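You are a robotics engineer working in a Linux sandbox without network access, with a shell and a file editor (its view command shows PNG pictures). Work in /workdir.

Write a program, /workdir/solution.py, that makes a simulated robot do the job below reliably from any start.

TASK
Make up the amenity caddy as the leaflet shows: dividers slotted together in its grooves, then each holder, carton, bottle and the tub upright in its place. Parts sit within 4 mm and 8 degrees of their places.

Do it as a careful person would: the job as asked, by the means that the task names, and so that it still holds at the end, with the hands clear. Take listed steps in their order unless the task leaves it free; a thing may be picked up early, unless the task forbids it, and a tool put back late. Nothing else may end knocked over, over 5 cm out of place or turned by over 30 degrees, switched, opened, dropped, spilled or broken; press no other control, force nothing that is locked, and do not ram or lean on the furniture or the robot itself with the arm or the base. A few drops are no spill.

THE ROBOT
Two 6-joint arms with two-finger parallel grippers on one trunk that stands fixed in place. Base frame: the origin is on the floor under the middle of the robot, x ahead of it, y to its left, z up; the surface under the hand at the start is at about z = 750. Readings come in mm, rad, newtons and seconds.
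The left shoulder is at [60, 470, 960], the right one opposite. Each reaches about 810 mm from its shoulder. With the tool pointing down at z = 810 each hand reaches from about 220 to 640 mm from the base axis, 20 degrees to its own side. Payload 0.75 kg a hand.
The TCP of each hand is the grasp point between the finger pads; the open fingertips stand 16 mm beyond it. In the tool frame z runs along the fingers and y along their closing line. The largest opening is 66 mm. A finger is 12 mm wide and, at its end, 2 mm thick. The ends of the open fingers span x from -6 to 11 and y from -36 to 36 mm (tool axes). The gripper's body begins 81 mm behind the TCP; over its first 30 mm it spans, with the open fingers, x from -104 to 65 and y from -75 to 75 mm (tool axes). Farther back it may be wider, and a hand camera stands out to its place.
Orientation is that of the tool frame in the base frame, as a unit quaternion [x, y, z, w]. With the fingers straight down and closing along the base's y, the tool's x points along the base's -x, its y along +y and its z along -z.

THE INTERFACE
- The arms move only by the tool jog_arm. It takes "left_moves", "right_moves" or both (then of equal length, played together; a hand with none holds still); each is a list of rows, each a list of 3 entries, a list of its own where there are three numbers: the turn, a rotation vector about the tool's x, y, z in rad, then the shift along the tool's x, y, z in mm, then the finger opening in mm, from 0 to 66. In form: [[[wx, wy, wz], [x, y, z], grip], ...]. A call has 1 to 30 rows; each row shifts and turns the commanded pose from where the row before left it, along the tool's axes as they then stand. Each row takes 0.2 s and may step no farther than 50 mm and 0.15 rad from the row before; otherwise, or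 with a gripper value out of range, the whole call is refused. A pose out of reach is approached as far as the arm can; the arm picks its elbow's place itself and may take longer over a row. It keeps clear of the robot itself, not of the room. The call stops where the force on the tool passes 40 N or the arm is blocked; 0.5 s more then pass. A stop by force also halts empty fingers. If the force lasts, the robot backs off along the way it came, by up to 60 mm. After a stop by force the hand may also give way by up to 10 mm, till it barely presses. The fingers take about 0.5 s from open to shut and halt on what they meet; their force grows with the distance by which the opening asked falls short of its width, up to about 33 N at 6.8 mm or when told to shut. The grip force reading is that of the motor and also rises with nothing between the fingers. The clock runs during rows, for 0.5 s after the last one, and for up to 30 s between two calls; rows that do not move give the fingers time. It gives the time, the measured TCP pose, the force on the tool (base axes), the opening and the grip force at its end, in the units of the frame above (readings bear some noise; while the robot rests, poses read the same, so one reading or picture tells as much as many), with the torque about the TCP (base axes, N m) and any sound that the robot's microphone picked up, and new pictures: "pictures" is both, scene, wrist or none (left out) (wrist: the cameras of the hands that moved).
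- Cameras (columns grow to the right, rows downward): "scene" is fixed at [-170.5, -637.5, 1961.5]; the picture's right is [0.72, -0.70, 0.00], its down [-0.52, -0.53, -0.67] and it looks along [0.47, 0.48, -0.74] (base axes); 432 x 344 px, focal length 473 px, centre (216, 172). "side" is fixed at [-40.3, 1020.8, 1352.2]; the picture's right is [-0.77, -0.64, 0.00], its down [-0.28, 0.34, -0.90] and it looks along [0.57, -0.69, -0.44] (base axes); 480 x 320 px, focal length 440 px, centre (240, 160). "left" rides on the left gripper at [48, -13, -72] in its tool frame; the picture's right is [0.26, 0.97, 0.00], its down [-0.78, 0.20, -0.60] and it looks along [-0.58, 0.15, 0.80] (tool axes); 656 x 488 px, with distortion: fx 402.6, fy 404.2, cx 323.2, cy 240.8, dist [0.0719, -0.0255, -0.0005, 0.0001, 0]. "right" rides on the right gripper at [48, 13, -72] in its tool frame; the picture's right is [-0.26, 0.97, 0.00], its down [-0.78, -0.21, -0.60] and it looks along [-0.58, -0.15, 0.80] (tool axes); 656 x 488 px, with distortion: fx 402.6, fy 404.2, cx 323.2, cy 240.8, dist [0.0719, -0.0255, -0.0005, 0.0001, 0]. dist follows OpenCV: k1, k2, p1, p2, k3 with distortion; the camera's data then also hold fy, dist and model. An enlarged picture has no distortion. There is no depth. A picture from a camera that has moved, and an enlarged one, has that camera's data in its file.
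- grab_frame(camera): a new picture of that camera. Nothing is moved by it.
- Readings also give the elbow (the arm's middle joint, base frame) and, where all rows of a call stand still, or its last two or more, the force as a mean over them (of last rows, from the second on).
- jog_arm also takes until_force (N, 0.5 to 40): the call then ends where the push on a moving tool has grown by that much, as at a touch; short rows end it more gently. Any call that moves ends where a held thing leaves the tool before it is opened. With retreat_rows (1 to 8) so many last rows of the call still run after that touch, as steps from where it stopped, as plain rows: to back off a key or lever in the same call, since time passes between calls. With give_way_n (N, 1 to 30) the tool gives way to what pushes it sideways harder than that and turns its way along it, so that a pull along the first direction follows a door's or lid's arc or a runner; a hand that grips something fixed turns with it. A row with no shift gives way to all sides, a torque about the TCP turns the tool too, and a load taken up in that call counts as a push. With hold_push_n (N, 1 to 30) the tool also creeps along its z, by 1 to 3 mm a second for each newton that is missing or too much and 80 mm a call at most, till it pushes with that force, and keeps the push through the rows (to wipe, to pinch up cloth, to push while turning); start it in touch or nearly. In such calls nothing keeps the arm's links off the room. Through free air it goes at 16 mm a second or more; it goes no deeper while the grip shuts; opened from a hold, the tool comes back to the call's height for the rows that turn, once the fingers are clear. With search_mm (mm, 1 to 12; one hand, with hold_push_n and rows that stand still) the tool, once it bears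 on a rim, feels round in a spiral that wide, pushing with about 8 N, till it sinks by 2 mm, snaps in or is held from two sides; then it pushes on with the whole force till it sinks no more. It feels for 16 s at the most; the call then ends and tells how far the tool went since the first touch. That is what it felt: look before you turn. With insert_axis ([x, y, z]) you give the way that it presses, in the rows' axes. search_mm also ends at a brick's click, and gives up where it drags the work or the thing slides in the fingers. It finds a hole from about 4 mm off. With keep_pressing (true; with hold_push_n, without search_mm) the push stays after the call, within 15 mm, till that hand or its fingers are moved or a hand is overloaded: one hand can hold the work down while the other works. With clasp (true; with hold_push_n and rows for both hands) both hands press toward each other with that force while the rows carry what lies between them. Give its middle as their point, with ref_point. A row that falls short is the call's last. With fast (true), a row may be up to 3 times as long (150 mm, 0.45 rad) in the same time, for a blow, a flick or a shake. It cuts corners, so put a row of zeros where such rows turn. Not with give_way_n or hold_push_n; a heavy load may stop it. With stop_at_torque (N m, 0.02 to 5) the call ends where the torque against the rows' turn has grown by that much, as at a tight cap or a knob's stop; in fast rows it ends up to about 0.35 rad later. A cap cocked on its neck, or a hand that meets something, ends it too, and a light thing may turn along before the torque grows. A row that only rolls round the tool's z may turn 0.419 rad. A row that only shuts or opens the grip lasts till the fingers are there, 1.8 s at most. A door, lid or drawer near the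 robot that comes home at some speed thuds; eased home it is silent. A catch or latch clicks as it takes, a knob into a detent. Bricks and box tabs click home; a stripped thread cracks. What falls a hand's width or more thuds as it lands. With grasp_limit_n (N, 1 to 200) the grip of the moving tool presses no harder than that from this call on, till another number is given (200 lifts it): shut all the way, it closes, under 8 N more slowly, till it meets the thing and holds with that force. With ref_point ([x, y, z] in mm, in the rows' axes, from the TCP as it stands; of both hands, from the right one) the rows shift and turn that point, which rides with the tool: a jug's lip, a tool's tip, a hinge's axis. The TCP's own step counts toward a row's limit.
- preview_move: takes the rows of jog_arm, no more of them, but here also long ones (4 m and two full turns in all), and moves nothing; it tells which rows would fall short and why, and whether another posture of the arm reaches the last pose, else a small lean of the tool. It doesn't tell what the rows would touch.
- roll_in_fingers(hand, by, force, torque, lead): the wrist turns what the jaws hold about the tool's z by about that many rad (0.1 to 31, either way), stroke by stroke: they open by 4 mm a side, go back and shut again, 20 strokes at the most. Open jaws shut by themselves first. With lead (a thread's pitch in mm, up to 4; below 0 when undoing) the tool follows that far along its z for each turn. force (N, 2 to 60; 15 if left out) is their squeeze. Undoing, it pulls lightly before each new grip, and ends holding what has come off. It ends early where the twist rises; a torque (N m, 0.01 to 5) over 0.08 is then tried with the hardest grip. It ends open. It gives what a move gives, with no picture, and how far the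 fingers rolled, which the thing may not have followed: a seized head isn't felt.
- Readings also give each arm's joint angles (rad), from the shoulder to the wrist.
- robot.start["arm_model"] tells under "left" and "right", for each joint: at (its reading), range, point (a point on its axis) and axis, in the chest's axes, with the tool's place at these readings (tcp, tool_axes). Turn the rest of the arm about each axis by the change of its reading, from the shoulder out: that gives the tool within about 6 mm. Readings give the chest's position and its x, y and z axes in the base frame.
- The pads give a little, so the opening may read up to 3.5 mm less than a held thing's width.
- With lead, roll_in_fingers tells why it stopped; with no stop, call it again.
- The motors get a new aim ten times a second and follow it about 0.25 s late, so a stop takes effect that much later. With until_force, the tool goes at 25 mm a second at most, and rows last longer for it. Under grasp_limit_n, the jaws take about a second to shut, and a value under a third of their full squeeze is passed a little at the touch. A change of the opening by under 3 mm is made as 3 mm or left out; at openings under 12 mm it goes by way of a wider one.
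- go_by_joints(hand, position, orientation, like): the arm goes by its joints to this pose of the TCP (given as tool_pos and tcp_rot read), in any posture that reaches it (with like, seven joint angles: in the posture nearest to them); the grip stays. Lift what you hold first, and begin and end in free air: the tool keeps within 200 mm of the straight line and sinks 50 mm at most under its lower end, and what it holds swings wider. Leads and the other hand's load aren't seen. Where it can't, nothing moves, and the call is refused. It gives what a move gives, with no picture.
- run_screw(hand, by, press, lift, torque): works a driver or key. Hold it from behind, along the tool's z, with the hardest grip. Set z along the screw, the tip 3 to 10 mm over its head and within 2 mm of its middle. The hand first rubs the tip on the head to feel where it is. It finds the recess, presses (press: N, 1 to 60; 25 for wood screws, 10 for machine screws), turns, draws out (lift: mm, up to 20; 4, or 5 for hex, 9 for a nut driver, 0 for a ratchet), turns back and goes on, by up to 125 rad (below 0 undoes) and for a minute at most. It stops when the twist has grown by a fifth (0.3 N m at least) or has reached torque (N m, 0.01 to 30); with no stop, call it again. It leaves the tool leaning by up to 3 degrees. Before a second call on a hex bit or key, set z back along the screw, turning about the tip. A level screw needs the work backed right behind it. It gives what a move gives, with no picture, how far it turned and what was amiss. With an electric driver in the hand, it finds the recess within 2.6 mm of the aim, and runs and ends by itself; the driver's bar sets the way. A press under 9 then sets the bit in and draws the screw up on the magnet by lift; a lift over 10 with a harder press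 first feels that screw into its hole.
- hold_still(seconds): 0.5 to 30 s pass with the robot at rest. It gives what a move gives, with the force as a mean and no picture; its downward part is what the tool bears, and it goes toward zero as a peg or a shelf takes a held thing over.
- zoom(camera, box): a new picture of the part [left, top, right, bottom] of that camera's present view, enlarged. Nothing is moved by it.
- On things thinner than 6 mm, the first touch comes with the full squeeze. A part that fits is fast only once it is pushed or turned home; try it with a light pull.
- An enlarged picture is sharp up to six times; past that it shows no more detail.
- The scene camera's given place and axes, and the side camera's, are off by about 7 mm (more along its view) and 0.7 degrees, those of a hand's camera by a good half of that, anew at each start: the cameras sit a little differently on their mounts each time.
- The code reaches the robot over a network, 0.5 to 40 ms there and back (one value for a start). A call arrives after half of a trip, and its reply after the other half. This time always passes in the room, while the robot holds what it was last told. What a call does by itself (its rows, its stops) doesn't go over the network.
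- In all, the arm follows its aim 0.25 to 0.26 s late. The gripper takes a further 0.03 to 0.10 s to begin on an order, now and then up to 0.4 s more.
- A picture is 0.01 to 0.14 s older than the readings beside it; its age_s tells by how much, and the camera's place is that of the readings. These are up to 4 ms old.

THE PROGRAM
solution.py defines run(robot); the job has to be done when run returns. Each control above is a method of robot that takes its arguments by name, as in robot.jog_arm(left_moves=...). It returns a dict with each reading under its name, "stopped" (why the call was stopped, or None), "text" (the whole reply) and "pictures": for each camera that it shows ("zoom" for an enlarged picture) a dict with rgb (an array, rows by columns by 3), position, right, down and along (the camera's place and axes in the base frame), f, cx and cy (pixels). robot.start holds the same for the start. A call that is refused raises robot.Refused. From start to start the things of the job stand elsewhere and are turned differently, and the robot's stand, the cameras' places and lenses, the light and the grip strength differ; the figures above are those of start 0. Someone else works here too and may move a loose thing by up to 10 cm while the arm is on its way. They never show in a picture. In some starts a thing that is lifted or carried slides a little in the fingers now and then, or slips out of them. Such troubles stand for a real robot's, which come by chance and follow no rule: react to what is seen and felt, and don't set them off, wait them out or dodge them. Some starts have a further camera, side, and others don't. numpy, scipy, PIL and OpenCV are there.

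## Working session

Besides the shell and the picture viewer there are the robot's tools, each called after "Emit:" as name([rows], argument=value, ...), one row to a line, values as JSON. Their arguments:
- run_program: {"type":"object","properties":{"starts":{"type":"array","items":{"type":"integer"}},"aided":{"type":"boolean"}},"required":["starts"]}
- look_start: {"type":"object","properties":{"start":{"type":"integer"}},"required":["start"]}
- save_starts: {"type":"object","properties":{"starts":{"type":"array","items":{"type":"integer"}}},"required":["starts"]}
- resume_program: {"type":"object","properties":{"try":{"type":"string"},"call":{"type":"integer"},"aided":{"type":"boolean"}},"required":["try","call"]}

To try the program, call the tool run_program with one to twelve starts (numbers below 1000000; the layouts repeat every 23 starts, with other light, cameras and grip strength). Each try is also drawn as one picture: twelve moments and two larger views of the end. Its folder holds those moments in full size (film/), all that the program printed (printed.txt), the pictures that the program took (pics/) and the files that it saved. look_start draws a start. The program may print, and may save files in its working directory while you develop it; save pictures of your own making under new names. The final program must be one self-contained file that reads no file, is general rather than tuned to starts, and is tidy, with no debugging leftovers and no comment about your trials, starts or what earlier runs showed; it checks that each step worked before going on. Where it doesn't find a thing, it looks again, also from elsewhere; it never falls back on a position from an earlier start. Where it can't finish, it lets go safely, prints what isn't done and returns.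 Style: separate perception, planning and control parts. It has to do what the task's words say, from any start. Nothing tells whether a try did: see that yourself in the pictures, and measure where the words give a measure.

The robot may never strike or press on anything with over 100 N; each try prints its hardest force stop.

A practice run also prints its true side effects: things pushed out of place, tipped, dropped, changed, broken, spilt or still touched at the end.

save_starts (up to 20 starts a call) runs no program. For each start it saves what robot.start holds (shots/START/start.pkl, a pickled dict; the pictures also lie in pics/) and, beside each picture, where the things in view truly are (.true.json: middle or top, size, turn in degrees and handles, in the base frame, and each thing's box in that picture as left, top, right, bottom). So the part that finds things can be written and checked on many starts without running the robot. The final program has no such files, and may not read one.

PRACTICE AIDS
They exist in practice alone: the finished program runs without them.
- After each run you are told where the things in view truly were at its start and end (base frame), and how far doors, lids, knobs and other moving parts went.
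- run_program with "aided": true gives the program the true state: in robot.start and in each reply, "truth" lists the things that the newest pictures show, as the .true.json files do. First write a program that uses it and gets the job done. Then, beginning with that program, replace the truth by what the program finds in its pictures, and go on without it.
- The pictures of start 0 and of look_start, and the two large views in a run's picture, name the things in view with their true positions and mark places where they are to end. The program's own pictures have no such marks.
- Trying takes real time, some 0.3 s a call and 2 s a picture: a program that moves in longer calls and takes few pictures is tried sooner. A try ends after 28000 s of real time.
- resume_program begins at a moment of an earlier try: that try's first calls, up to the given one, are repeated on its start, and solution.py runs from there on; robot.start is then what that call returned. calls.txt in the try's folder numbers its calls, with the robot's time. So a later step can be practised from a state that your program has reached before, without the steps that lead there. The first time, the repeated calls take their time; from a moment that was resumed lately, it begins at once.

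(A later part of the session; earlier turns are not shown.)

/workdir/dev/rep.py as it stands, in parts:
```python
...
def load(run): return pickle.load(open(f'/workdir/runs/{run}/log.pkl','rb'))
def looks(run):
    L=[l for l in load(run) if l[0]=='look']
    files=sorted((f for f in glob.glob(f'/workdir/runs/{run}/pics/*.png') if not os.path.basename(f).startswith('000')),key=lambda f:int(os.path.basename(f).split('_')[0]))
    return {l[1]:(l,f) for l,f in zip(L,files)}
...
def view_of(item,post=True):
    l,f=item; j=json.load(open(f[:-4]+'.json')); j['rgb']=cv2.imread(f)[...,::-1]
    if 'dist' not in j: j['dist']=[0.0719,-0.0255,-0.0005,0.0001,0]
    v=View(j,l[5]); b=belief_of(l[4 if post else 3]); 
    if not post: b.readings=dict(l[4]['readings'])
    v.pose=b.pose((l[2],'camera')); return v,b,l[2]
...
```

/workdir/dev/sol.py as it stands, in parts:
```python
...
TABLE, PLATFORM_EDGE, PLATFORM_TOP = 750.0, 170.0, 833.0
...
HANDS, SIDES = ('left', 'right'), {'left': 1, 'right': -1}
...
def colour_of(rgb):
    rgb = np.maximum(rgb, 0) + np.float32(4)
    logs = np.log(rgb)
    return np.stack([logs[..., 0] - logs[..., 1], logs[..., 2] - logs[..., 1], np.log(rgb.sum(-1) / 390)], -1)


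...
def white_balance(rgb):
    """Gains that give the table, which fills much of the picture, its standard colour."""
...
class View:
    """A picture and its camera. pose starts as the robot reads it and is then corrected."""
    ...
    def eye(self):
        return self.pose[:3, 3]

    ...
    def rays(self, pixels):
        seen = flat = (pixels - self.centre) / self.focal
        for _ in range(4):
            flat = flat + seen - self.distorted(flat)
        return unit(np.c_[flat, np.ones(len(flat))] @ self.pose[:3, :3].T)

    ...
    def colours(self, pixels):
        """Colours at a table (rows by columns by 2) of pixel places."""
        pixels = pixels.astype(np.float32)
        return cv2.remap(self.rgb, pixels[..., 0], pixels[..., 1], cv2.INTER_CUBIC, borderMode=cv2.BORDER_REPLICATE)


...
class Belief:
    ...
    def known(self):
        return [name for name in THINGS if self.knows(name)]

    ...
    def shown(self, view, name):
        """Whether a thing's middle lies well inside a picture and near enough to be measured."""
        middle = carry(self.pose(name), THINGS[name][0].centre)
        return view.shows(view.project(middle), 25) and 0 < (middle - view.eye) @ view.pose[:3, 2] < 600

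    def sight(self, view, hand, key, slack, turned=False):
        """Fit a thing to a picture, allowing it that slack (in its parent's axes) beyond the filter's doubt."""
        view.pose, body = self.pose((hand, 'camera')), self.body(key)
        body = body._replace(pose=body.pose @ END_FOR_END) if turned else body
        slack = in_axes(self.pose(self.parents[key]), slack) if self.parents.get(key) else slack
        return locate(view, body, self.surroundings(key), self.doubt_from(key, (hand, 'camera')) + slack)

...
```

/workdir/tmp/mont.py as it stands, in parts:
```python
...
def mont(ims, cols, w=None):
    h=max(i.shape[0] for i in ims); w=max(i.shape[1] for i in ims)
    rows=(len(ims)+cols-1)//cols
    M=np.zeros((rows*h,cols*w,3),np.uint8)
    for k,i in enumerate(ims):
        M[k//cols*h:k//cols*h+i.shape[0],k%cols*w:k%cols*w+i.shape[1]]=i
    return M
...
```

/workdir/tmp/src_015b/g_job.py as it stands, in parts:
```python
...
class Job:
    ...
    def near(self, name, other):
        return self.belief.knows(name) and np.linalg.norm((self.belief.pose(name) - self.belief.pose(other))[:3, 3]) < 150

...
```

```bash
cd /workdir && python3 dev/sum.py 030; grep -v ' mv ' runs/030_start200/log.txt | cut -c1-200 | sed -n 12,75p; python3 dev/rep.py 030_start200 3r $(grep 'look r' runs/030_start200/log.txt | head -3 | sed 's/\[\([0-9]*\).*/\1r/')
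```

```text
180 surv@0i8 draw@18h2i2 lodi@52 fishdi@93 seshdi@131s2 fiho@182 seho@215 tub@248 soap@281 shca@309 deki@340 shamp@372 condi@407 shge@437 lotio@467i4 push@513i1 766s
187 surv@0i6 draw@14h2i2 lodi@46 fishdi@89 seshdi@133 fiho@170 seho@203 tub@239 soap@273 shca@308 deki@339 shamp@372 condi@404e2 shge@441 lotio@474i4 push@520 746s
191 surv@0i6 draw@14h2i2 lodi@47 fishdi@89s1 seshdi@133s6 fiho@204 seho@235 tub@266 soap@297 shca@328h2i1 deki@364 shamp@397e2 condi@438 shge@472 lotio@505i4 push@550 838s
192 surv@0i6 draw@14h2i2 lodi@44e3 fishdi@95e2 seshdi@140s3 fiho@195h2i1<los seho@237 tub@271 soap@302 shca@331 deki@361 shamp@393 condi@429 shge@461 lotio@493i4 push@536 804s
193 surv@0i8 draw@18h2i2 lodi@52 fishdi@92 seshdi@131 fiho@169 seho@204 tub@236 soap@272 shca@303h2i1 deki@343 shamp@377 condi@411 shge@444 lotio@477i4 push@522 785s
194 surv@0i6 draw@14i1 lodi@32 fishdi@71e2 seshdi@113 fiho@156 seho@188 tub@222 soap@253 shca@282 deki@314e2 shamp@354 condi@387 shge@420 lotio@454i4 push@499 729s
195 surv@0i6 draw@14h2i2 lodi@48 fishdi@88s1 seshdi@130s3 fiho@184 seho@216 tub@250 soap@281 shca@311h2i1 deki@347 shamp@380 condi@413 shge@445 lotio@478i4 push@524 784s
196 surv@0i7 draw@16h2i2 lodi@47e2 fishdi@94e2 seshdi@139s1 fiho@186 seho@218 tub@253 soap@284 shca@316 deki@346 shamp@379 condi@411 shge@443 lotio@476i4 push@521 793s
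197 surv@0i9 draw@20h2i2 lodi@50e6s1 fishdi@120 seshdi@163s3 fiho@216 seho@249 tub@281 soap@313 shca@345 deki@374 shamp@406 condi@440 shge@473 lotio@504i4 push@548 818s
198 surv@0i7 draw@16h2i4<los<los<los lodi@54 fishdi@95 seshdi@134s1 fiho@178 seho@213 tub@247h2i3<los<los<los soap@288 shca@320 deki@350 shamp@380e2 condi@420h5i17ST<los shge@516 lotio@550i4 push@596 927s
199 surv@0i12<los<los<los draw@27h3i3 lodi@71h2i1e4<los<los fishdi@136e4s5!sin!low seshdi@231s2 fiho@283 seho@319 tub@354 soap@389 shca@419 deki@451 shamp@484 condi@520 shge@551 lotio@584i4ST push@631 938s
200 surv@0i27<los<los<los 204s
[5 13s] look l left+87/63 fitr+98/207~2 lodi+95/171 fishdi+98/58 seshdi+93/80 fiho+96/136 seho+94/95
[5 13s] ## inspect [524.3   1.3] 410 ['caddy'] ['left']
[7 17s] look l left?77/63 seshdi+95/50~8 fiho+97/132
[7 17s] search caddy True [563.2  -9.1 750.3] -94 t0 [    0.  -1276.9     0.      0. ]
[7 17s] ## find ['tub', 'dental kit', 'shower cap', 'soap', 'shampoo', 'conditioner', 'shower gel', 'lotion', 'toiletries tray'] [ 500 -250]
[7 17s] ## inspect [ 500. -250.] 500 ['tub', 'dental kit', 'shower cap', 'soap', 'shampoo', 'conditioner', 'shower gel', 'lotion', 'toiletries tray']
[10 28s] look r right?56/55 caddy!34/164
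[10 28s] ## lose caddy
[10 28s] search tub True [ 565.1 -369.1  755. ] 0 t0 
[10 28s] search deki True [ 493.  -369.1  755. ] 89 t0 
[10 28s] search shca False
[10 28s] search soap False
[10 28s] search shamp True [ 634.3 -342.2  755. ] -0 t0 
[10 28s] search condi False
[10 28s] search shge False
[10 28s] search lotio False
[10 28s] search caddy False
[10 28s] search totr False
[10 28s] ## inspect [ 562.1 -359.5] 450 ['tub', 'dental kit', 'shower cap', 'soap', 'shampoo', 'conditioner', 'shower gel', 'lotion', 'toiletries tray']
[12 40s] look r right?56/55 tub+78/69 deki+85/75~27 shamp+92/49~7
[12 40s] search shca False
[12 40s] search soap True [ 544.6 -295.   755. ] 91 t0 
[12 40s] search condi False
[12 40s] search shge False
[12 40s] search lotio False
[12 40s] search caddy False
[12 40s] search totr False
[12 40s] ## inspect [ 544.6 -295. ] 450 ['tub', 'dental kit', 'shower cap', 'soap', 'shampoo', 'conditioner', 'shower gel', 'lotion', 'toiletries tray']
[14 49s] look r right?52/55 tub+75/80 deki+95/68~8 soap+71/71 shamp+83/58
[14 49s] search shca True [ 474.8 -259.1  755. ] 89 t0 
[14 49s] search condi False
[14 49s] search shge False
[14 49s] search lotio False
[14 49s] search caddy False
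[14 49s] search totr False
[14 49s] ## inspect [ 474.8 -259.1] 450 ['tub', 'dental kit', 'shower cap', 'soap', 'shampoo', 'conditioner', 'shower gel', 'lotion', 'toiletries tray']
[16 57s] look r right?57/55 tub+77/61 deki+88/71~9 shca+66/91 soap+71/65 shamp?
[16 57s] search condi False
[16 57s] search shge False
[16 57s] search lotio False
[16 57s] search caddy False
[16 57s] search totr False
[16 57s] ## inspect [ 527.2 -327.1] 500 ['tub', 'dental kit', 'shower cap', 'soap', 'shampoo', 'conditioner', 'shower gel', 'lotion', 'toiletries tray']
[18 64s] look r right?50/55 tub+75/70 deki+95/89~7 shca+74/80 soap+74/69 shamp+84/63
[18 64s] search condi False
[18 64s] search shge True [ 609.  -403.5  755. ] 0 t0 
[18 64s] search lotio False
[18 64s] search caddy False
[18 64s] search totr False
[18 64s] ## inspect [ 609.  -403.5] 450 ['tub', 'dental kit', 'shower cap', 'soap', 'shampoo', 'conditioner', 'shower gel', 'lotion', 'toiletries tray']
[20 71s] look r right?68/55 tub+73/76 deki+80/54~16 shca+66/85 soap+73/62 shamp+91/54 shge?53/62
[20 71s] search condi False
[20 71s] search lotio False
[20 71s] search caddy False
[20 71s] search totr False
[20 71s] ## inspect [ 607.6 -404.1] 450 ['tub', 'dental kit', 'shower cap', 'soap', 'shampoo', 'conditioner', 'shower gel', 'lotion', 'toiletries tray']
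[22 77s] look r right!40/55 tub+79/76~6 deki+95/72 soap+80/71 shamp+87/60 shge+61/53
[22 77s] search condi False
[22 77s] search lotio False
[22 77s] search caddy False
[22 77s] search totr False
[22 77s] ## inspect [ 538.7 -340.2] 500 ['tub', 'dental kit', 'shower cap', 'soap', 'shampoo', 'conditioner', 'shower gel', 'lotion', 'toiletries tray']
[24 84s] look r right?71/55 tub+76/74 deki+79/64~16 shca+66/88 soap+79/71 shamp+90/54 shge?48/63
[24 84s] search condi False
```

View /workdir/tmp/a.jpg

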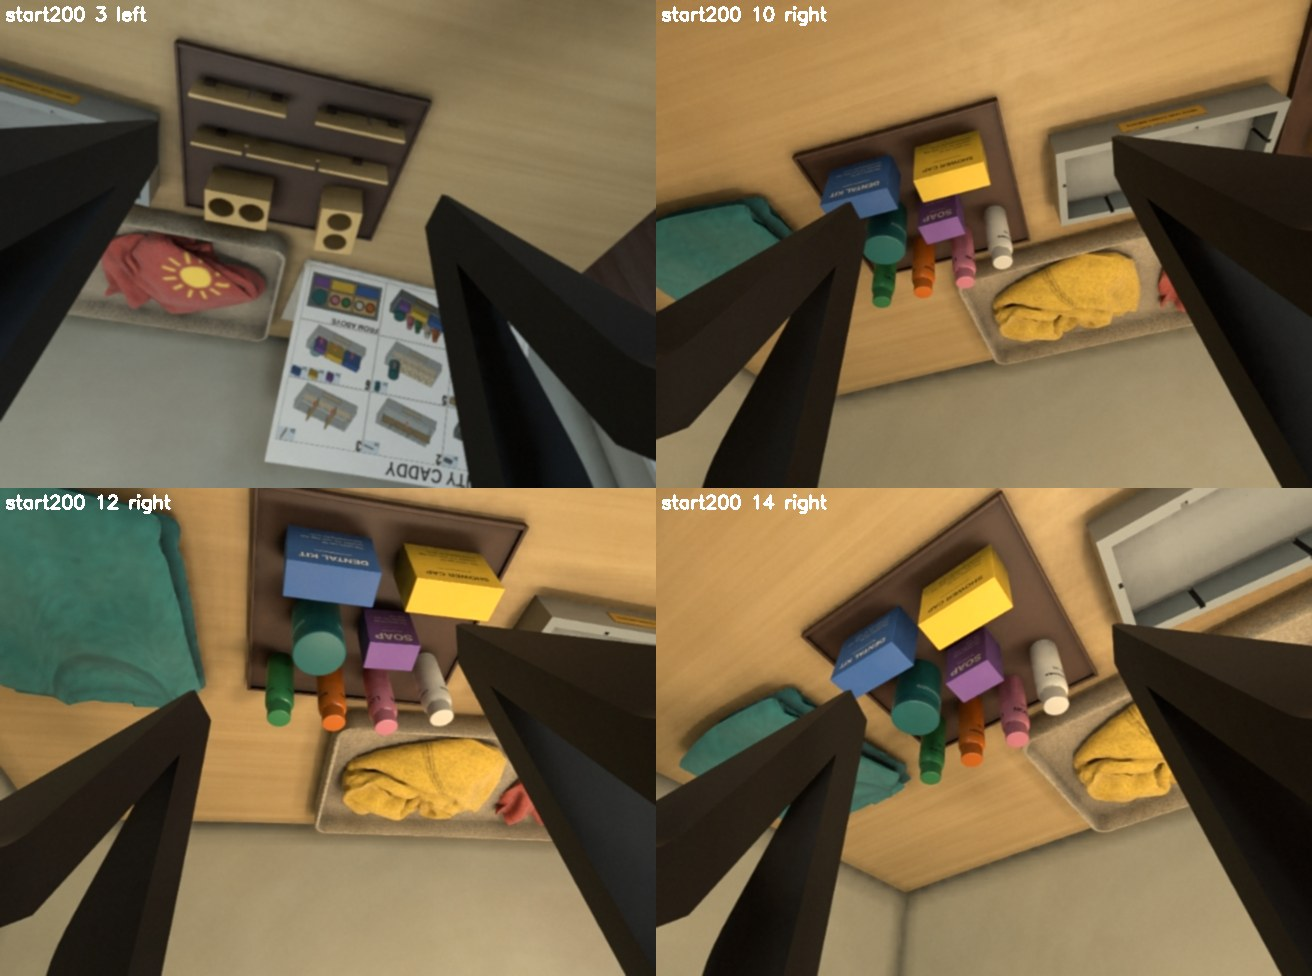

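```bash
cd /workdir && sed -n 1,75p src/f_control.py; ls runs/030_start200/pics | head -6; python3 - <<'E'
import sys; sys.path.insert(0,'/workdir/dev')
from rep import *
LL=looks('030_start200'); print({it[0][2]:it[0][5] for it in LL.values()})
ims=[]
for h in HANDS:
    rgb=cv2.imread(f'runs/030_start200/pics/000_{h}.png')[...,::-1]
    a,b,l=np.moveaxis(colour_of(cv2.GaussianBlur(rgb,(0,0),2).astype(float)),-1,0)
    w=(a > 0) & (a < 0.3) & (b < -0.17) & (b > -0.48) & (l > -1)
    im=rgb[...,::-1].copy(); im2=im.copy(); im2[w]=(0,255,0); ims+=[im,im2]
cv2.imwrite('tmp/a.jpg',mont(ims,2),[1,85])
E
```

```text
# ======================================================================================
# Control: moving soft arms to exact poses
# ======================================================================================

JOINT_PLAY, TREMOR = np.array([3.0, 18.0, 8.0, 3.0, 5.0, 3.0]) / 1000, 0.002
ROW_LIMIT, LONGEST_SHIFT, LONGEST_TURN = 30, 48.0, 0.145
BRISK, GENTLE = 40.0, 10.0


class Slipped(Exception):
    """A held part has left the fingers."""


class Arm:
    """One arm as the motors see it.

    Friction holds each joint until its aim is some way ahead. The middle and the half width
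    of that dead band are learnt from every free move, and aims are set ahead accordingly.
    """

    def __init__(self, hand, reply):
        self.hand = hand
        self.read(reply)
        self.aim, self.grip, self.holding = self.pose, WIDEST, 0.0
        self.band = np.c_[np.zeros(6), JOINT_PLAY]
        self.doubt = np.array([np.diag([play, 0.3 * play]) ** 2 for play in JOINT_PLAY])
        self.way = np.zeros(6)

    def read(self, reply):
        rotation = Rotation.from_quat(reply[self.hand + '_tcp_rot']).as_matrix()
        self.pose = frame(rotation, reply[self.hand + '_tool_pos'])
        self.joints = joints_for(self.hand, self.pose)
        self.opening, self.upward_force = float(reply[self.hand + '_opening']), reply[self.hand + '_force'][2]

    def rows_along(self, path):
        """Rows that lead the joints along a path of joint angles, one row or more for each."""
        rows, before = [], self.joints
        for joints in path:
            step, before = joints - before, joints
            self.way = np.where(np.abs(step) > 1e-4, np.sign(step), 0)
            rows += self.rows_to(tool_at(self.hand, joints + self.band[:, 0] + self.way * self.band[:, 1]))
        return rows

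    def rows_to(self, aim):
        turn, shift = turn_of(self.aim[:3, :3].T @ aim[:3, :3]), aim[:3, 3] - self.aim[:3, 3]
        count = int(max(np.linalg.norm(turn) / LONGEST_TURN, np.linalg.norm(shift) / LONGEST_SHIFT)) + 1
        rows = [[(turn / count).tolist(), (shift @ self.aim[:3, :3] @ spin(turn * index / count) / count).tolist(),
                 self.grip] for index in range(count)]
        self.aim = aim
        return rows

    def still_rows(self, count):
        return [[[0.0] * 3, [0.0] * 3, self.grip]] * count

    def learn(self, travel):
        """After a free move of so many rad, the joints that moved rest at one end of their dead bands."""
        lag = joints_for(self.hand, self.aim) - self.joints
        for joint in np.flatnonzero(self.way):
            drift = JOINT_PLAY[joint] * min(travel + 0.03, 0.6)
            doubt = self.doubt[joint] + np.diag([drift, 0.3 * drift]) ** 2
            end = np.array([1.0, self.way[joint]])
            gain = doubt @ end / (end @ doubt @ end + TREMOR ** 2)
            self.band[joint] += gain * (lag[joint] - end @ self.band[joint])
            self.doubt[joint] = doubt - np.outer(gain, end @ doubt)
        self.band[:, 1] = np.clip(self.band[:, 1], 0.3 * JOINT_PLAY, 2.5 * JOINT_PLAY)

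    def lose_aim(self):
        """A call that was cut short leaves the aim about where the tool is."""
        self.aim, self.way = self.pose, np.zeros(6)
        self.doubt[:, 0, 0] += JOINT_PLAY ** 2


class Rig:
000_left.json
000_left.png
000_right.json
000_right.png
000_scene.json
000_scene.png
{'left': array([1.02, 1.09, 1.19], dtype=float32), 'right': array([1.35, 1.49, 1.53], dtype=float32)}
```

View /workdir/tmp/a.jpg

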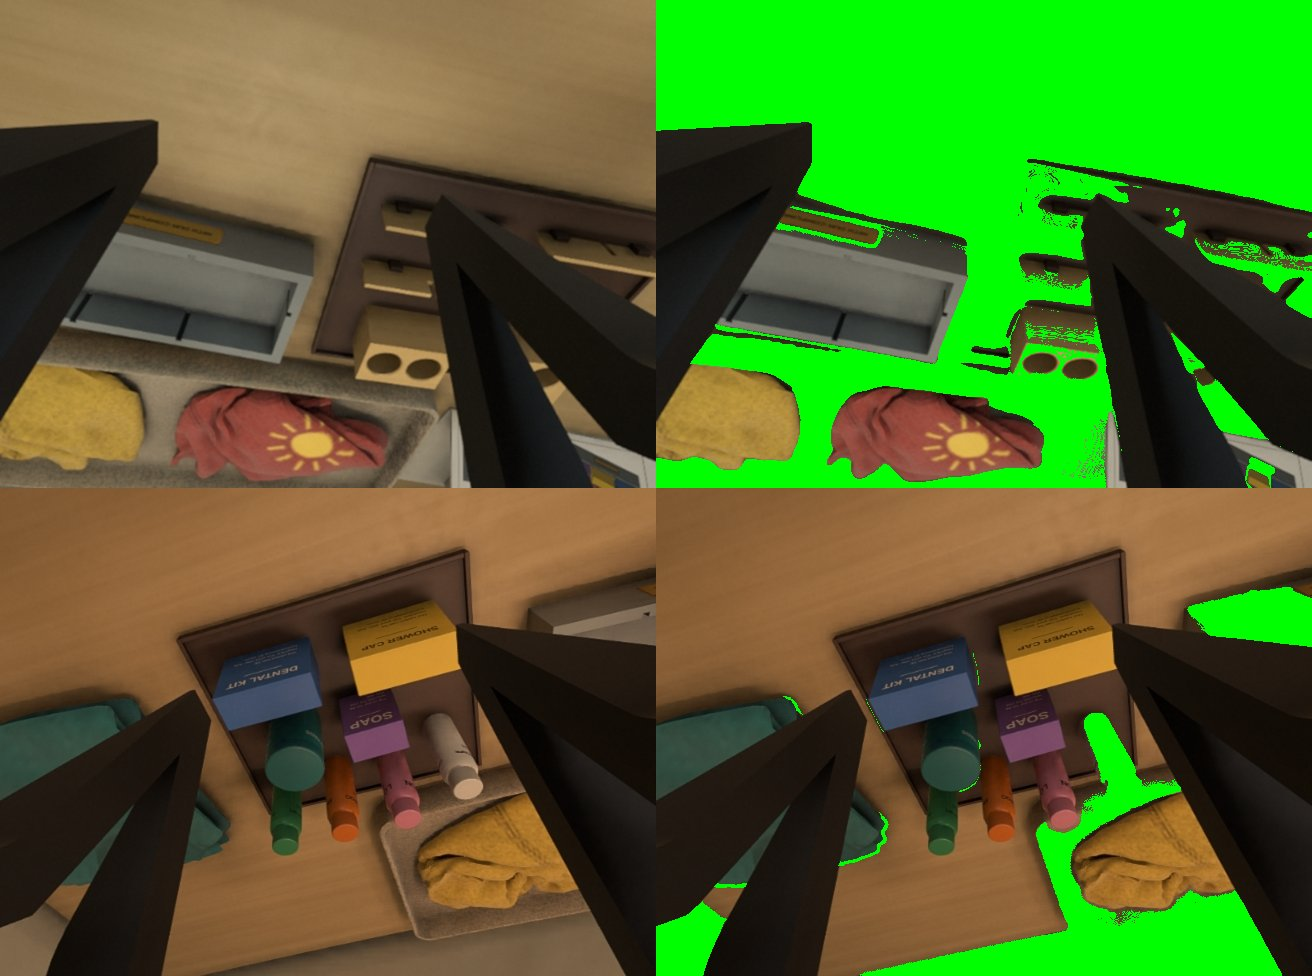

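Emit:
save_starts(starts=[1000,1001,1002,1003,1004,1005,1006,1007,1008,1009,1010,1011,1012,1013,1014,1015,1016,1017,1018,1019])

```text
shots/1000: start.pkl, pics/000_scene.true.json, pics/000_right.true.json, pics/000_left.true.json, pics/000_side.true.json
shots/1001: start.pkl, pics/000_scene.true.json, pics/000_right.true.json, pics/000_left.true.json, pics/000_side.true.json
shots/1002: start.pkl, pics/000_scene.true.json, pics/000_right.true.json, pics/000_left.true.json, pics/000_side.true.json
shots/1003: start.pkl, pics/000_scene.true.json, pics/000_right.true.json, pics/000_left.true.json, pics/000_side.true.json
shots/1004: start.pkl, pics/000_scene.true.json, pics/000_right.true.json, pics/000_left.true.json, pics/000_side.true.json
shots/1005: start.pkl, pics/000_scene.true.json, pics/000_right.true.json, pics/000_left.true.json, pics/000_side.true.json
shots/1006: start.pkl, pics/000_scene.true.json, pics/000_right.true.json, pics/000_left.true.json, pics/000_side.true.json
shots/1007: start.pkl, pics/000_scene.true.json, pics/000_right.true.json, pics/000_left.true.json, pics/000_side.true.json
shots/1008: start.pkl, pics/000_scene.true.json, pics/000_right.true.json, pics/000_left.true.json, pics/000_side.true.json
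shots/1009: start.pkl, pics/000_scene.true.json, pics/000_right.true.json, pics/000_left.true.json, pics/000_side.true.json
shots/1010: start.pkl, pics/000_scene.true.json, pics/000_right.true.json, pics/000_left.true.json, pics/000_side.true.json
shots/1011: start.pkl, pics/000_scene.true.json, pics/000_right.true.json, pics/000_left.true.json, pics/000_side.true.json
shots/1012: start.pkl, pics/000_scene.true.json, pics/000_right.true.json, pics/000_left.true.json, pics/000_side.true.json
shots/1013: start.pkl, pics/000_scene.true.json, pics/000_right.true.json, pics/000_left.true.json, pics/000_side.true.json
shots/1014: start.pkl, pics/000_scene.true.json, pics/000_right.true.json, pics/000_left.true.json, pics/000_side.true.json
shots/1015: start.pkl, pics/000_scene.true.json, pics/000_right.true.json, pics/000_left.true.json, pics/000_side.true.json
shots/1016: start.pkl, pics/000_scene.true.json, pics/000_right.true.json, pics/000_left.true.json, pics/000_side.true.json
shots/1017: start.pkl, pics/000_scene.true.json, pics/000_right.true.json, pics/000_left.true.json, pics/000_side.true.json
shots/1018: start.pkl, pics/000_scene.true.json, pics/000_right.true.json, pics/000_left.true.json, pics/000_side.true.json
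shots/1019: start.pkl, pics/000_scene.true.json, pics/000_right.true.json, pics/000_left.true.json, pics/000_side.true.json
```

```bash
cd /workdir && sed -n 75,110p src/f_control.py; cat > tmp/wb.py <<'E'
import sys,os; sys.path.insert(0,'/workdir/dev')
from rep import *
def start_pics():
    S={}
    for d in sorted(glob.glob('/workdir/runs/*_start*')):
        S[int(d.split('start')[1].split('_')[0])]=d+'/pics'
    for d in glob.glob('/workdir/shots/*'):
        if d.split('/')[-1].isdigit(): S[int(d.split('/')[-1])]=d+'/pics'
    for s in sorted(S):
        for h in HANDS:
            f=glob.glob(f'{S[s]}/*_{h}.png'); f=[x for x in f if os.path.basename(x).startswith('000')]
            if not f: continue
            j=json.load(open(f[0][:-4]+'.json')); j['rgb']=cv2.imread(f[0])[...,::-1]
            if 'dist' not in j: j['dist']=[0.0719,-0.0255,-0.0005,0.0001,0]
            yield s,h,j
def strip(j):
    v=View(j,1); px=np.dstack(np.meshgrid(*(np.arange(4.0,n,8) for n in v.size))).reshape(-1,2)
    r=v.rays(px); p=v.eye+r*((TABLE-v.eye[2])/r[:,2])[:,None]
    c=colour_of(v.colours(px[None])[0]); m=(p[:,0]>200)&(p[:,0]<350)&(px[:,1]<110)
    return np.median(c[m],0),m.mean()
if __name__=='__main__':
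    R=[]
    for s,h,j in start_pics():
        c,f=strip(j); g=white_balance(j['rgb']); old=colour_of(np.array([150,131,95.])/g)
        R.append((s,h=='left',*c,f,*(old-c)))
    R=np.array(R); print(len(R)); print(np.nanpercentile(R[:,2:],[0,1,5,25,50,75,95,99,100],axis=0).round(3))
    z=np.abs(R[:,2:5]-np.nanmedian(R[:,2:5],0))/np.nanstd(R[:,2:5],0)
    print(R[np.argsort(-np.nan_to_num(z.max(1),nan=9))[:14]].round(2))
E
python3 tmp/wb.py
```

```text
class Rig:
    """The robot as the job uses it: moves to true poses, grips, and looks that keep the belief up to date."""

    def __init__(self, robot):
        self.robot, pictures = robot, robot.start['pictures']
        self.arms = {hand: Arm(hand, robot.start) for hand in HANDS}
        self.gains = {hand: white_balance(pictures[hand]['rgb']) for hand in HANDS}
        self.views = {hand: View(pictures[hand], self.gains[hand]) for hand in HANDS}
        self.belief = Belief({hand: self.arms[hand].pose for hand in HANDS},
                             {hand: self.views[hand].pose for hand in HANDS})
        self.calibrations = dict.fromkeys(HANDS, 0)

    def note(self, reply):
        for hand, arm in self.arms.items():
            arm.read(reply)
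            self.belief.readings[hand], self.belief.openings[hand] = arm.pose, round(2 * arm.opening) / 2

    def send(self, rows, **options):
        """Play each hand's rows. False if the robot stopped them."""
        count = max(map(len, rows.values())) + 1
        rows = {hand: moves + self.arms[hand].still_rows(count - len(moves)) for hand, moves in rows.items()}
        for first in range(0, count, ROW_LIMIT):
            moves = {hand + '_moves': moves[first:first + ROW_LIMIT] for hand, moves in rows.items()}
            reply = self.robot.jog_arm(**moves, **options)
            self.note(reply)
            for hand, arm in self.arms.items():
                halted = reply['stopped'] and (hand in rows or hand + ' hand' in reply['stopped'])
                if halted or hand + ' hand out of reach' in reply['text']:
                    arm.lose_aim()
            if reply['stopped']:
                self.note(self.robot.hold_still(seconds=1))
            self.check_loads()
            if reply['stopped']:
                return False
        return True

322
[[ 0.01 -0.54 -0.78  0.   -0.13 -0.05 -0.18]
 [ 0.06 -0.44 -0.36  0.   -0.07 -0.04 -0.13]
 [ 0.1  -0.42 -0.2   0.   -0.05 -0.01 -0.1 ]
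 [ 0.13 -0.38 -0.1   0.06 -0.02  0.   -0.06]
 [ 0.15 -0.34 -0.01  0.1  -0.    0.01 -0.03]
 [ 0.18 -0.32  0.09  0.12  0.    0.04  0.  ]
 [ 0.21 -0.27  0.22  0.18  0.01  0.07  0.04]
 [ 0.24 -0.24  0.28  0.21  0.01  0.09  0.07]
 [ 0.35 -0.23  0.39  0.21  0.02  0.21  0.56]]
[[197.   0.  nan  nan  nan   0.  nan  nan  nan]
 [193.   0.  nan  nan  nan   0.  nan  nan  nan]
 [ 36.   0.  nan  nan  nan   0.  nan  nan  nan]
 [ 32.   0.  nan  nan  nan   0.  nan  nan  nan]
 [173.   0.  nan  nan  nan   0.  nan  nan  nan]
 [103.   0.  nan  nan  nan   0.  nan  nan  nan]
 [187.   0.  nan  nan  nan   0.  nan  nan  nan]
 [186.   0.  nan  nan  nan   0.  nan  nan  nan]
 [168.   0.  nan  nan  nan   0.  nan  nan  nan]
 [131.   0.  nan  nan  nan   0.  nan  nan  nan]
 [136.   0.  nan  nan  nan   0.  nan  nan  nan]
 [120.   0.  nan  nan  nan   0.  nan  nan  nan]
 [110.   0.  nan  nan  nan   0.  nan  nan  nan]
 [108.   0.  nan  nan  nan   0.  nan  nan  nan]]
numpy/_core/fromnumeric.py:3860: RuntimeWarning: Mean of empty slice.
  return _methods._mean(a, axis=axis, dtype=dtype,
numpy/_core/_methods.py:136: RuntimeWarning: invalid value encountered in divide
  ret = um.true_divide(
```

Emit:
save_starts(starts=[1020,1021,1022,1023,1024,1025,1026,1027,1028,1029,1030,1031,1032,1033,1034,1035,1036,1037,1038,1039])

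```text
shots/1020: start.pkl, pics/000_scene.true.json, pics/000_right.true.json, pics/000_left.true.json, pics/000_side.true.json
shots/1021: start.pkl, pics/000_scene.true.json, pics/000_right.true.json, pics/000_left.true.json, pics/000_side.true.json
shots/1022: start.pkl, pics/000_scene.true.json, pics/000_right.true.json, pics/000_left.true.json, pics/000_side.true.json
shots/1023: start.pkl, pics/000_scene.true.json, pics/000_right.true.json, pics/000_left.true.json, pics/000_side.true.json
shots/1024: start.pkl, pics/000_scene.true.json, pics/000_right.true.json, pics/000_left.true.json, pics/000_side.true.json
shots/1025: start.pkl, pics/000_scene.true.json, pics/000_right.true.json, pics/000_left.true.json, pics/000_side.true.json
shots/1026: start.pkl, pics/000_scene.true.json, pics/000_right.true.json, pics/000_left.true.json, pics/000_side.true.json
shots/1027: start.pkl, pics/000_scene.true.json, pics/000_right.true.json, pics/000_left.true.json, pics/000_side.true.json
shots/1028: start.pkl, pics/000_scene.true.json, pics/000_right.true.json, pics/000_left.true.json, pics/000_side.true.json
shots/1029: start.pkl, pics/000_scene.true.json, pics/000_right.true.json, pics/000_left.true.json, pics/000_side.true.json
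shots/1030: start.pkl, pics/000_scene.true.json, pics/000_right.true.json, pics/000_left.true.json, pics/000_side.true.json
shots/1031: start.pkl, pics/000_scene.true.json, pics/000_right.true.json, pics/000_left.true.json, pics/000_side.true.json
shots/1032: start.pkl, pics/000_scene.true.json, pics/000_right.true.json, pics/000_left.true.json, pics/000_side.true.json
shots/1033: start.pkl, pics/000_scene.true.json, pics/000_right.true.json, pics/000_left.true.json, pics/000_side.true.json
shots/1034: start.pkl, pics/000_scene.true.json, pics/000_right.true.json, pics/000_left.true.json, pics/000_side.true.json
shots/1035: start.pkl, pics/000_scene.true.json, pics/000_right.true.json, pics/000_left.true.json, pics/000_side.true.json
shots/1036: start.pkl, pics/000_scene.true.json, pics/000_right.true.json, pics/000_left.true.json, pics/000_side.true.json
shots/1037: start.pkl, pics/000_scene.true.json, pics/000_right.true.json, pics/000_left.true.json, pics/000_side.true.json
shots/1038: start.pkl, pics/000_scene.true.json, pics/000_right.true.json, pics/000_left.true.json, pics/000_side.true.json
shots/1039: start.pkl, pics/000_scene.true.json, pics/000_right.true.json, pics/000_left.true.json, pics/000_side.true.json
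```

Emit:
save_starts(starts=[1040,1041,1042,1043,1044,1045,1046,1047,1048,1049,1050,1051,1052,1053,1054,1055,1056,1057,1058,1059])

```text
shots/1040: start.pkl, pics/000_scene.true.json, pics/000_right.true.json, pics/000_left.true.json, pics/000_side.true.json
shots/1041: start.pkl, pics/000_scene.true.json, pics/000_right.true.json, pics/000_left.true.json, pics/000_side.true.json
shots/1042: start.pkl, pics/000_scene.true.json, pics/000_right.true.json, pics/000_left.true.json, pics/000_side.true.json
shots/1043: start.pkl, pics/000_scene.true.json, pics/000_right.true.json, pics/000_left.true.json, pics/000_side.true.json
shots/1044: start.pkl, pics/000_scene.true.json, pics/000_right.true.json, pics/000_left.true.json, pics/000_side.true.json
shots/1045: start.pkl, pics/000_scene.true.json, pics/000_right.true.json, pics/000_left.true.json, pics/000_side.true.json
shots/1046: start.pkl, pics/000_scene.true.json, pics/000_right.true.json, pics/000_left.true.json, pics/000_side.true.json
shots/1047: start.pkl, pics/000_scene.true.json, pics/000_right.true.json, pics/000_left.true.json, pics/000_side.true.json
shots/1048: start.pkl, pics/000_scene.true.json, pics/000_right.true.json, pics/000_left.true.json, pics/000_side.true.json
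shots/1049: start.pkl, pics/000_scene.true.json, pics/000_right.true.json, pics/000_left.true.json, pics/000_side.true.json
shots/1050: start.pkl, pics/000_scene.true.json, pics/000_right.true.json, pics/000_left.true.json, pics/000_side.true.json
shots/1051: start.pkl, pics/000_scene.true.json, pics/000_right.true.json, pics/000_left.true.json, pics/000_side.true.json
shots/1052: start.pkl, pics/000_scene.true.json, pics/000_right.true.json, pics/000_left.true.json, pics/000_side.true.json
shots/1053: start.pkl, pics/000_scene.true.json, pics/000_right.true.json, pics/000_left.true.json, pics/000_side.true.json
shots/1054: start.pkl, pics/000_scene.true.json, pics/000_right.true.json, pics/000_left.true.json, pics/000_side.true.json
shots/1055: start.pkl, pics/000_scene.true.json, pics/000_right.true.json, pics/000_left.true.json, pics/000_side.true.json
shots/1056: start.pkl, pics/000_scene.true.json, pics/000_right.true.json, pics/000_left.true.json, pics/000_side.true.json
shots/1057: start.pkl, pics/000_scene.true.json, pics/000_right.true.json, pics/000_left.true.json, pics/000_side.true.json
shots/1058: start.pkl, pics/000_scene.true.json, pics/000_right.true.json, pics/000_left.true.json, pics/000_side.true.json
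shots/1059: start.pkl, pics/000_scene.true.json, pics/000_right.true.json, pics/000_left.true.json, pics/000_side.true.json
```

Emit:
save_starts(starts=[1060,1061,1062,1063,1064,1065,1066,1067,1068,1069,1070,1071,1072,1073,1074,1075,1076,1077,1078,1079])

```text
shots/1060: start.pkl, pics/000_scene.true.json, pics/000_right.true.json, pics/000_left.true.json, pics/000_side.true.json
shots/1061: start.pkl, pics/000_scene.true.json, pics/000_right.true.json, pics/000_left.true.json, pics/000_side.true.json
shots/1062: start.pkl, pics/000_scene.true.json, pics/000_right.true.json, pics/000_left.true.json, pics/000_side.true.json
shots/1063: start.pkl, pics/000_scene.true.json, pics/000_right.true.json, pics/000_left.true.json, pics/000_side.true.json
shots/1064: start.pkl, pics/000_scene.true.json, pics/000_right.true.json, pics/000_left.true.json, pics/000_side.true.json
shots/1065: start.pkl, pics/000_scene.true.json, pics/000_right.true.json, pics/000_left.true.json, pics/000_side.true.json
shots/1066: start.pkl, pics/000_scene.true.json, pics/000_right.true.json, pics/000_left.true.json, pics/000_side.true.json
shots/1067: start.pkl, pics/000_scene.true.json, pics/000_right.true.json, pics/000_left.true.json, pics/000_side.true.json
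shots/1068: start.pkl, pics/000_scene.true.json, pics/000_right.true.json, pics/000_left.true.json, pics/000_side.true.json
shots/1069: start.pkl, pics/000_scene.true.json, pics/000_right.true.json, pics/000_left.true.json, pics/000_side.true.json
shots/1070: start.pkl, pics/000_scene.true.json, pics/000_right.true.json, pics/000_left.true.json, pics/000_side.true.json
shots/1071: start.pkl, pics/000_scene.true.json, pics/000_right.true.json, pics/000_left.true.json, pics/000_side.true.json
shots/1072: start.pkl, pics/000_scene.true.json, pics/000_right.true.json, pics/000_left.true.json, pics/000_side.true.json
shots/1073: start.pkl, pics/000_scene.true.json, pics/000_right.true.json, pics/000_left.true.json, pics/000_side.true.json
shots/1074: start.pkl, pics/000_scene.true.json, pics/000_right.true.json, pics/000_left.true.json, pics/000_side.true.json
shots/1075: start.pkl, pics/000_scene.true.json, pics/000_right.true.json, pics/000_left.true.json, pics/000_side.true.json
shots/1076: start.pkl, pics/000_scene.true.json, pics/000_right.true.json, pics/000_left.true.json, pics/000_side.true.json
shots/1077: start.pkl, pics/000_scene.true.json, pics/000_right.true.json, pics/000_left.true.json, pics/000_side.true.json
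shots/1078: start.pkl, pics/000_scene.true.json, pics/000_right.true.json, pics/000_left.true.json, pics/000_side.true.json
shots/1079: start.pkl, pics/000_scene.true.json, pics/000_right.true.json, pics/000_left.true.json, pics/000_side.true.json
```

Emit:
save_starts(starts=[1080,1081,1082,1083,1084,1085,1086,1087,1088,1089,1090,1091,1092,1093,1094,1095,1096,1097,1098,1099])

```text
shots/1080: start.pkl, pics/000_scene.true.json, pics/000_right.true.json, pics/000_left.true.json, pics/000_side.true.json
shots/1081: start.pkl, pics/000_scene.true.json, pics/000_right.true.json, pics/000_left.true.json, pics/000_side.true.json
shots/1082: start.pkl, pics/000_scene.true.json, pics/000_right.true.json, pics/000_left.true.json, pics/000_side.true.json
shots/1083: start.pkl, pics/000_scene.true.json, pics/000_right.true.json, pics/000_left.true.json, pics/000_side.true.json
shots/1084: start.pkl, pics/000_scene.true.json, pics/000_right.true.json, pics/000_left.true.json, pics/000_side.true.json
shots/1085: start.pkl, pics/000_scene.true.json, pics/000_right.true.json, pics/000_left.true.json, pics/000_side.true.json
shots/1086: start.pkl, pics/000_scene.true.json, pics/000_right.true.json, pics/000_left.true.json, pics/000_side.true.json
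shots/1087: start.pkl, pics/000_scene.true.json, pics/000_right.true.json, pics/000_left.true.json, pics/000_side.true.json
shots/1088: start.pkl, pics/000_scene.true.json, pics/000_right.true.json, pics/000_left.true.json, pics/000_side.true.json
shots/1089: start.pkl, pics/000_scene.true.json, pics/000_right.true.json, pics/000_left.true.json, pics/000_side.true.json
shots/1090: start.pkl, pics/000_scene.true.json, pics/000_right.true.json, pics/000_left.true.json, pics/000_side.true.json
shots/1091: start.pkl, pics/000_scene.true.json, pics/000_right.true.json, pics/000_left.true.json, pics/000_side.true.json
shots/1092: start.pkl, pics/000_scene.true.json, pics/000_right.true.json, pics/000_left.true.json, pics/000_side.true.json
shots/1093: start.pkl, pics/000_scene.true.json, pics/000_right.true.json, pics/000_left.true.json, pics/000_side.true.json
shots/1094: start.pkl, pics/000_scene.true.json, pics/000_right.true.json, pics/000_left.true.json, pics/000_side.true.json
shots/1095: start.pkl, pics/000_scene.true.json, pics/000_right.true.json, pics/000_left.true.json, pics/000_side.true.json
shots/1096: start.pkl, pics/000_scene.true.json, pics/000_right.true.json, pics/000_left.true.json, pics/000_side.true.json
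shots/1097: start.pkl, pics/000_scene.true.json, pics/000_right.true.json, pics/000_left.true.json, pics/000_side.true.json
shots/1098: start.pkl, pics/000_scene.true.json, pics/000_right.true.json, pics/000_left.true.json, pics/000_side.true.json
shots/1099: start.pkl, pics/000_scene.true.json, pics/000_right.true.json, pics/000_left.true.json, pics/000_side.true.json
```

```bash
cd /workdir && cat > tmp/wb2.py <<'E'
from wb import *
def modes(j):
    v=View(j,1); px=np.dstack(np.meshgrid(*(np.arange(6.0,n,12) for n in v.size))).reshape(-1,2)
    r=v.rays(px); p=v.eye+r*((TABLE-v.eye[2])/r[:,2])[:,None]
    rgb=v.colours(px[None])[0]; c=colour_of(rgb)
    m=(p[:,0]>200)&(p[:,0]<650)&(np.abs(p[:,1])<560)
    m&=c[:,2]>np.percentile(c[m,2],90)-0.7
    c=c[m]; near=(np.abs(c[:,None,:2]-c[:,:2])<(0.04,0.06)).all(-1)
    k=near.sum(1).argmax(); far=(np.abs(c[:,:2]-c[k,:2])>(0.08,0.12)).any(-1)
    second=near[far].sum(1).max() if far.any() else 0
    return np.median(c[near[k]],0),near[k].sum()/len(px),second/len(px)
if __name__=='__main__':
    R=[]
    for s,h,j in start_pics():
        c,f,f2=modes(j); g=white_balance(j['rgb']); old=colour_of(np.array([150,131,95.])/g)
        R.append((s,h=='left',*c,f,f2/f,*(old-c)))
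    R=np.array(R); print(len(R)); print(np.nanpercentile(R[:,2:],[0,1,5,25,50,75,95,99,100],axis=0).round(3))
    z=np.abs(R[:,2:5]-np.nanmedian(R[:,2:5],0))/np.nanstd(R[:,2:5],0)
    print(R[np.argsort(-np.nan_to_num(z.max(1),nan=9))[:16]].round(2)); print(R[np.argsort(-R[:,6])[:6]].round(2))
E
cd tmp && python3 wb2.py
```

```text
482
[[ 0.01 -0.51 -0.37  0.05  0.01 -0.12 -0.06 -0.29]
 [ 0.05 -0.42 -0.29  0.07  0.02 -0.07 -0.05 -0.21]
 [ 0.09 -0.4  -0.19  0.09  0.03 -0.05 -0.03 -0.15]
 [ 0.12 -0.36 -0.06  0.21  0.07 -0.01 -0.01 -0.09]
 [ 0.15 -0.33  0.03  0.28  0.12  0.    0.   -0.06]
 [ 0.17 -0.3   0.13  0.34  0.18  0.01  0.02 -0.04]
 [ 0.21 -0.26  0.25  0.39  0.42  0.01  0.05 -0.02]
 [ 0.22 -0.22  0.35  0.42  0.61  0.01  0.07  0.03]
 [ 0.34 -0.21  0.47  0.44  0.7   0.02  0.18  0.06]]
[[ 200.      0.      0.34   -0.51   -0.16    0.26    0.07   -0.12    0.18   -0.19]
 [ 121.      1.      0.01   -0.23    0.27    0.37    0.1     0.      0.     -0.05]
 [1093.      1.      0.27   -0.35    0.19    0.37    0.09    0.     -0.     -0.04]
 [   7.      1.      0.1    -0.28    0.46    0.22    0.2    -0.     -0.01   -0.17]
 [1030.      0.      0.03   -0.22    0.02    0.21    0.12    0.01   -0.03   -0.06]
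 [ 136.      0.      0.21   -0.38   -0.37    0.1     0.41   -0.03    0.03    0.06]
 [ 164.      0.      0.04   -0.29   -0.02    0.22    0.13    0.01   -0.03   -0.06]
 [   9.      0.      0.16   -0.36   -0.36    0.09    0.5    -0.03    0.02   -0.04]
 [1079.      1.      0.04   -0.22    0.15    0.24    0.21    0.     -0.02   -0.03]
 [ 117.      1.      0.05   -0.27    0.09    0.31    0.19    0.     -0.01   -0.03]
 [ 104.      0.      0.25   -0.38    0.      0.24    0.05   -0.02    0.01   -0.08]
 [1050.      1.      0.05   -0.21    0.16    0.21    0.14    0.01   -0.04   -0.13]
 [ 174.      0.      0.05   -0.28   -0.01    0.2     0.1     0.01   -0.03   -0.05]
 [ 119.      0.      0.24   -0.38   -0.04    0.28    0.06   -0.     -0.02   -0.02]
 [ 137.      0.      0.15   -0.26   -0.31    0.21    0.11    0.     -0.03   -0.03]
 [1007.      0.      0.12   -0.32   -0.31    0.08    0.32   -0.      0.01   -0.03]]
[[ 110.      0.      0.17   -0.36   -0.28    0.09    0.7    -0.03    0.01   -0.  ]
 [1032.      1.      0.13   -0.26    0.16    0.18    0.65    0.01   -0.     -0.14]
 [1061.      0.      0.21   -0.43   -0.19    0.09    0.64   -0.05    0.02    0.04]
 [ 168.      0.      0.17   -0.4    -0.15    0.11    0.63   -0.07    0.04   -0.  ]
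 [ 147.      0.      0.12   -0.28   -0.01    0.09    0.62    0.01   -0.01   -0.04]
 [ 124.      0.      0.13   -0.38   -0.08    0.11    0.61   -0.08    0.07   -0.11]]
```

```bash
cd /workdir/tmp && cat > wb3.py <<'E'
from wb2 import *
def pic(item):
    l,f=item; j=json.load(open(f[:-4]+'.json')); j['rgb']=cv2.imread(f)[...,::-1]; j.setdefault('dist',[0.0719,-0.0255,-0.0005,0.0001,0]); return j
def gains_of(c):
    rgb=np.array([np.exp(c[0]),1,np.exp(c[1])]); rgb*=390*np.exp(c[2])/rgb.sum(); return np.array([150,131,95.])/(rgb-4)
if __name__=='__main__':
    R=[];seen=set()
    for f in sorted(glob.glob('/workdir/runs/*/log.pkl'))[::-1]:
        run=f.split('/')[3]; s=int(run.split('start')[1].split('_')[0])
        if s<100 or s in seen: continue
        seen.add(s); LL=looks(run)
        for h in HANDS:
            its=[it for it in LL.values() if it[0][2]==h]
            if not its: continue
            c,fr,f2=modes(pic(its[0])); old=colour_of(np.array([150,131,95.])/its[0][0][5])
            j=json.load(open(f'/workdir/runs/{run}/pics/000_{h}.json')); j['rgb']=cv2.imread(f'/workdir/runs/{run}/pics/000_{h}.png')[...,::-1]
            c0=modes(j)[0]
            R.append((s,h=='left',fr,f2/fr,*(old-c),*(c0-c)))
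    R=np.array(R); print(len(R)); print(np.percentile(R[:,2:],[0,1,5,25,50,75,95,99,100],axis=0).round(3))
    for k in (0,1): print(k,np.median(R[R[:,1]==k,4:],0).round(3),R[R[:,1]==k,4:].std(0).round(3))
E
python3 wb3.py
```

```text
202
[[ 0.1   0.02 -0.12 -0.04 -0.28 -0.02 -0.04 -0.3 ]
 [ 0.11  0.03 -0.08 -0.03 -0.25 -0.02 -0.03 -0.2 ]
 [ 0.12  0.04 -0.05 -0.02 -0.2  -0.01 -0.02 -0.14]
 [ 0.15  0.1  -0.02 -0.   -0.09 -0.01  0.   -0.  ]
 [ 0.18  0.17 -0.01  0.01 -0.01 -0.    0.01  0.06]
 [ 0.2   0.26  0.    0.03  0.04 -0.    0.02  0.11]
 [ 0.24  0.4   0.01  0.07  0.12  0.01  0.04  0.17]
 [ 0.25  0.48  0.01  0.1   0.16  0.02  0.05  0.23]
 [ 0.26  0.55  0.02  0.19  0.23  0.04  0.06  0.29]]
0 [-0.01  0.01 -0.04 -0.    0.01  0.04] [0.03 0.03 0.1  0.01 0.02 0.1 ]
1 [-0.01  0.02  0.01 -0.01  0.01  0.08] [0.01 0.03 0.09 0.01 0.01 0.07]
```

```bash
cd /workdir/tmp && cat > wb4.py <<'E'
from wb3 import *
runs=[f.split('/')[3] for f in sorted(glob.glob('/workdir/runs/0[23]*/log.pkl')) if int(f.split('/')[3][:3]) in (24,26,27,28,29,30)]
runs=[r for r in runs if r!='030_start200'][int(sys.argv[1])::2]
out=[]
for run in runs:
    LL=looks(run); G={}
    for h in HANDS:
        it=[it for it in LL.values() if it[0][2]==h][0]
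        j=json.load(open(f'/workdir/runs/{run}/pics/000_{h}.json')); j['rgb']=cv2.imread(f'/workdir/runs/{run}/pics/000_{h}.png')[...,::-1]
        G[h]=[it[0][5],gains_of(modes(j)[0]+(0,0,-.06)),gains_of(modes(pic(it))[0]),gains_of(modes(pic(it))[0]+(0,0,.08))]
    for c in list(LL)[3::17]:
        v,b,h=view_of(LL[c]); j=pic(LL[c]); V=[View(j,np.float32(g)) for g in G[h]]
        for n in b.known():
            if b.shown(v,n):
                S=[b.sight(w,h,n,np.zeros((6,6))) for w in V]
                if all(s and s.count>25 for s in S): out.append((run,h,n,*[s.quality for s in S]))
pickle.dump(out,open(f'wb4_{sys.argv[1]}.pkl','wb'))
E
export OMP_NUM_THREADS=1; time (python3 wb4.py 0 & python3 wb4.py 1; wait); python3 - <<'E'
import pickle,numpy as np,collections
O=pickle.load(open('wb4_0.pkl','rb'))+pickle.load(open('wb4_1.pkl','rb')); A=np.array([o[3:] for o in O]); print(len(O),A.mean(0).round(4),(A<.55).mean(0).round(4),(A<.78).mean(0).round(4))
D=collections.defaultdict(list)
for o in O: D[o[:2]].append(o[3:])
M=np.array([np.mean(v,0) for v in D.values()]); print(np.percentile(M,[0,2,5,10,50],axis=0).round(3))
D=collections.defaultdict(list)
for o in O: D[o[2]].append(o[3:])
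for k,v in D.items(): print(k,len(v),np.mean(v,0).round(3))
E
```

```text
3453 [0.8566 0.8601 0.8607 0.8596] [0.024  0.0226 0.0232 0.0232] [0.2047 0.1943 0.1946 0.1949]
[[0.738 0.747 0.748 0.75 ]
 [0.795 0.805 0.805 0.801]
 [0.811 0.81  0.815 0.814]
 [0.823 0.825 0.826 0.823]
 [0.857 0.861 0.863 0.862]]
caddy 579 [0.842 0.846 0.848 0.845]
long divider 311 [0.835 0.839 0.839 0.836]
first short divider 132 [0.842 0.842 0.839 0.837]
second short divider 202 [0.82  0.822 0.82  0.819]
first holder 307 [0.814 0.819 0.819 0.818]
toiletries tray 166 [0.927 0.932 0.933 0.933]
tub 179 [0.789 0.791 0.794 0.793]
shampoo 137 [0.855 0.854 0.852 0.853]
conditioner 164 [0.806 0.811 0.815 0.814]
shower gel 123 [0.818 0.821 0.821 0.824]
lotion 110 [0.881 0.883 0.883 0.883]
second holder 298 [0.857 0.862 0.864 0.863]
shower cap 227 [0.913 0.916 0.917 0.915]
soap 107 [0.905 0.905 0.906 0.905]
fittings tray 226 [0.954 0.962 0.964 0.965]
dental kit 185 [0.9   0.901 0.9   0.898]
real	2m9.301s
user	3m56.736s
sys	0m2.148s
```

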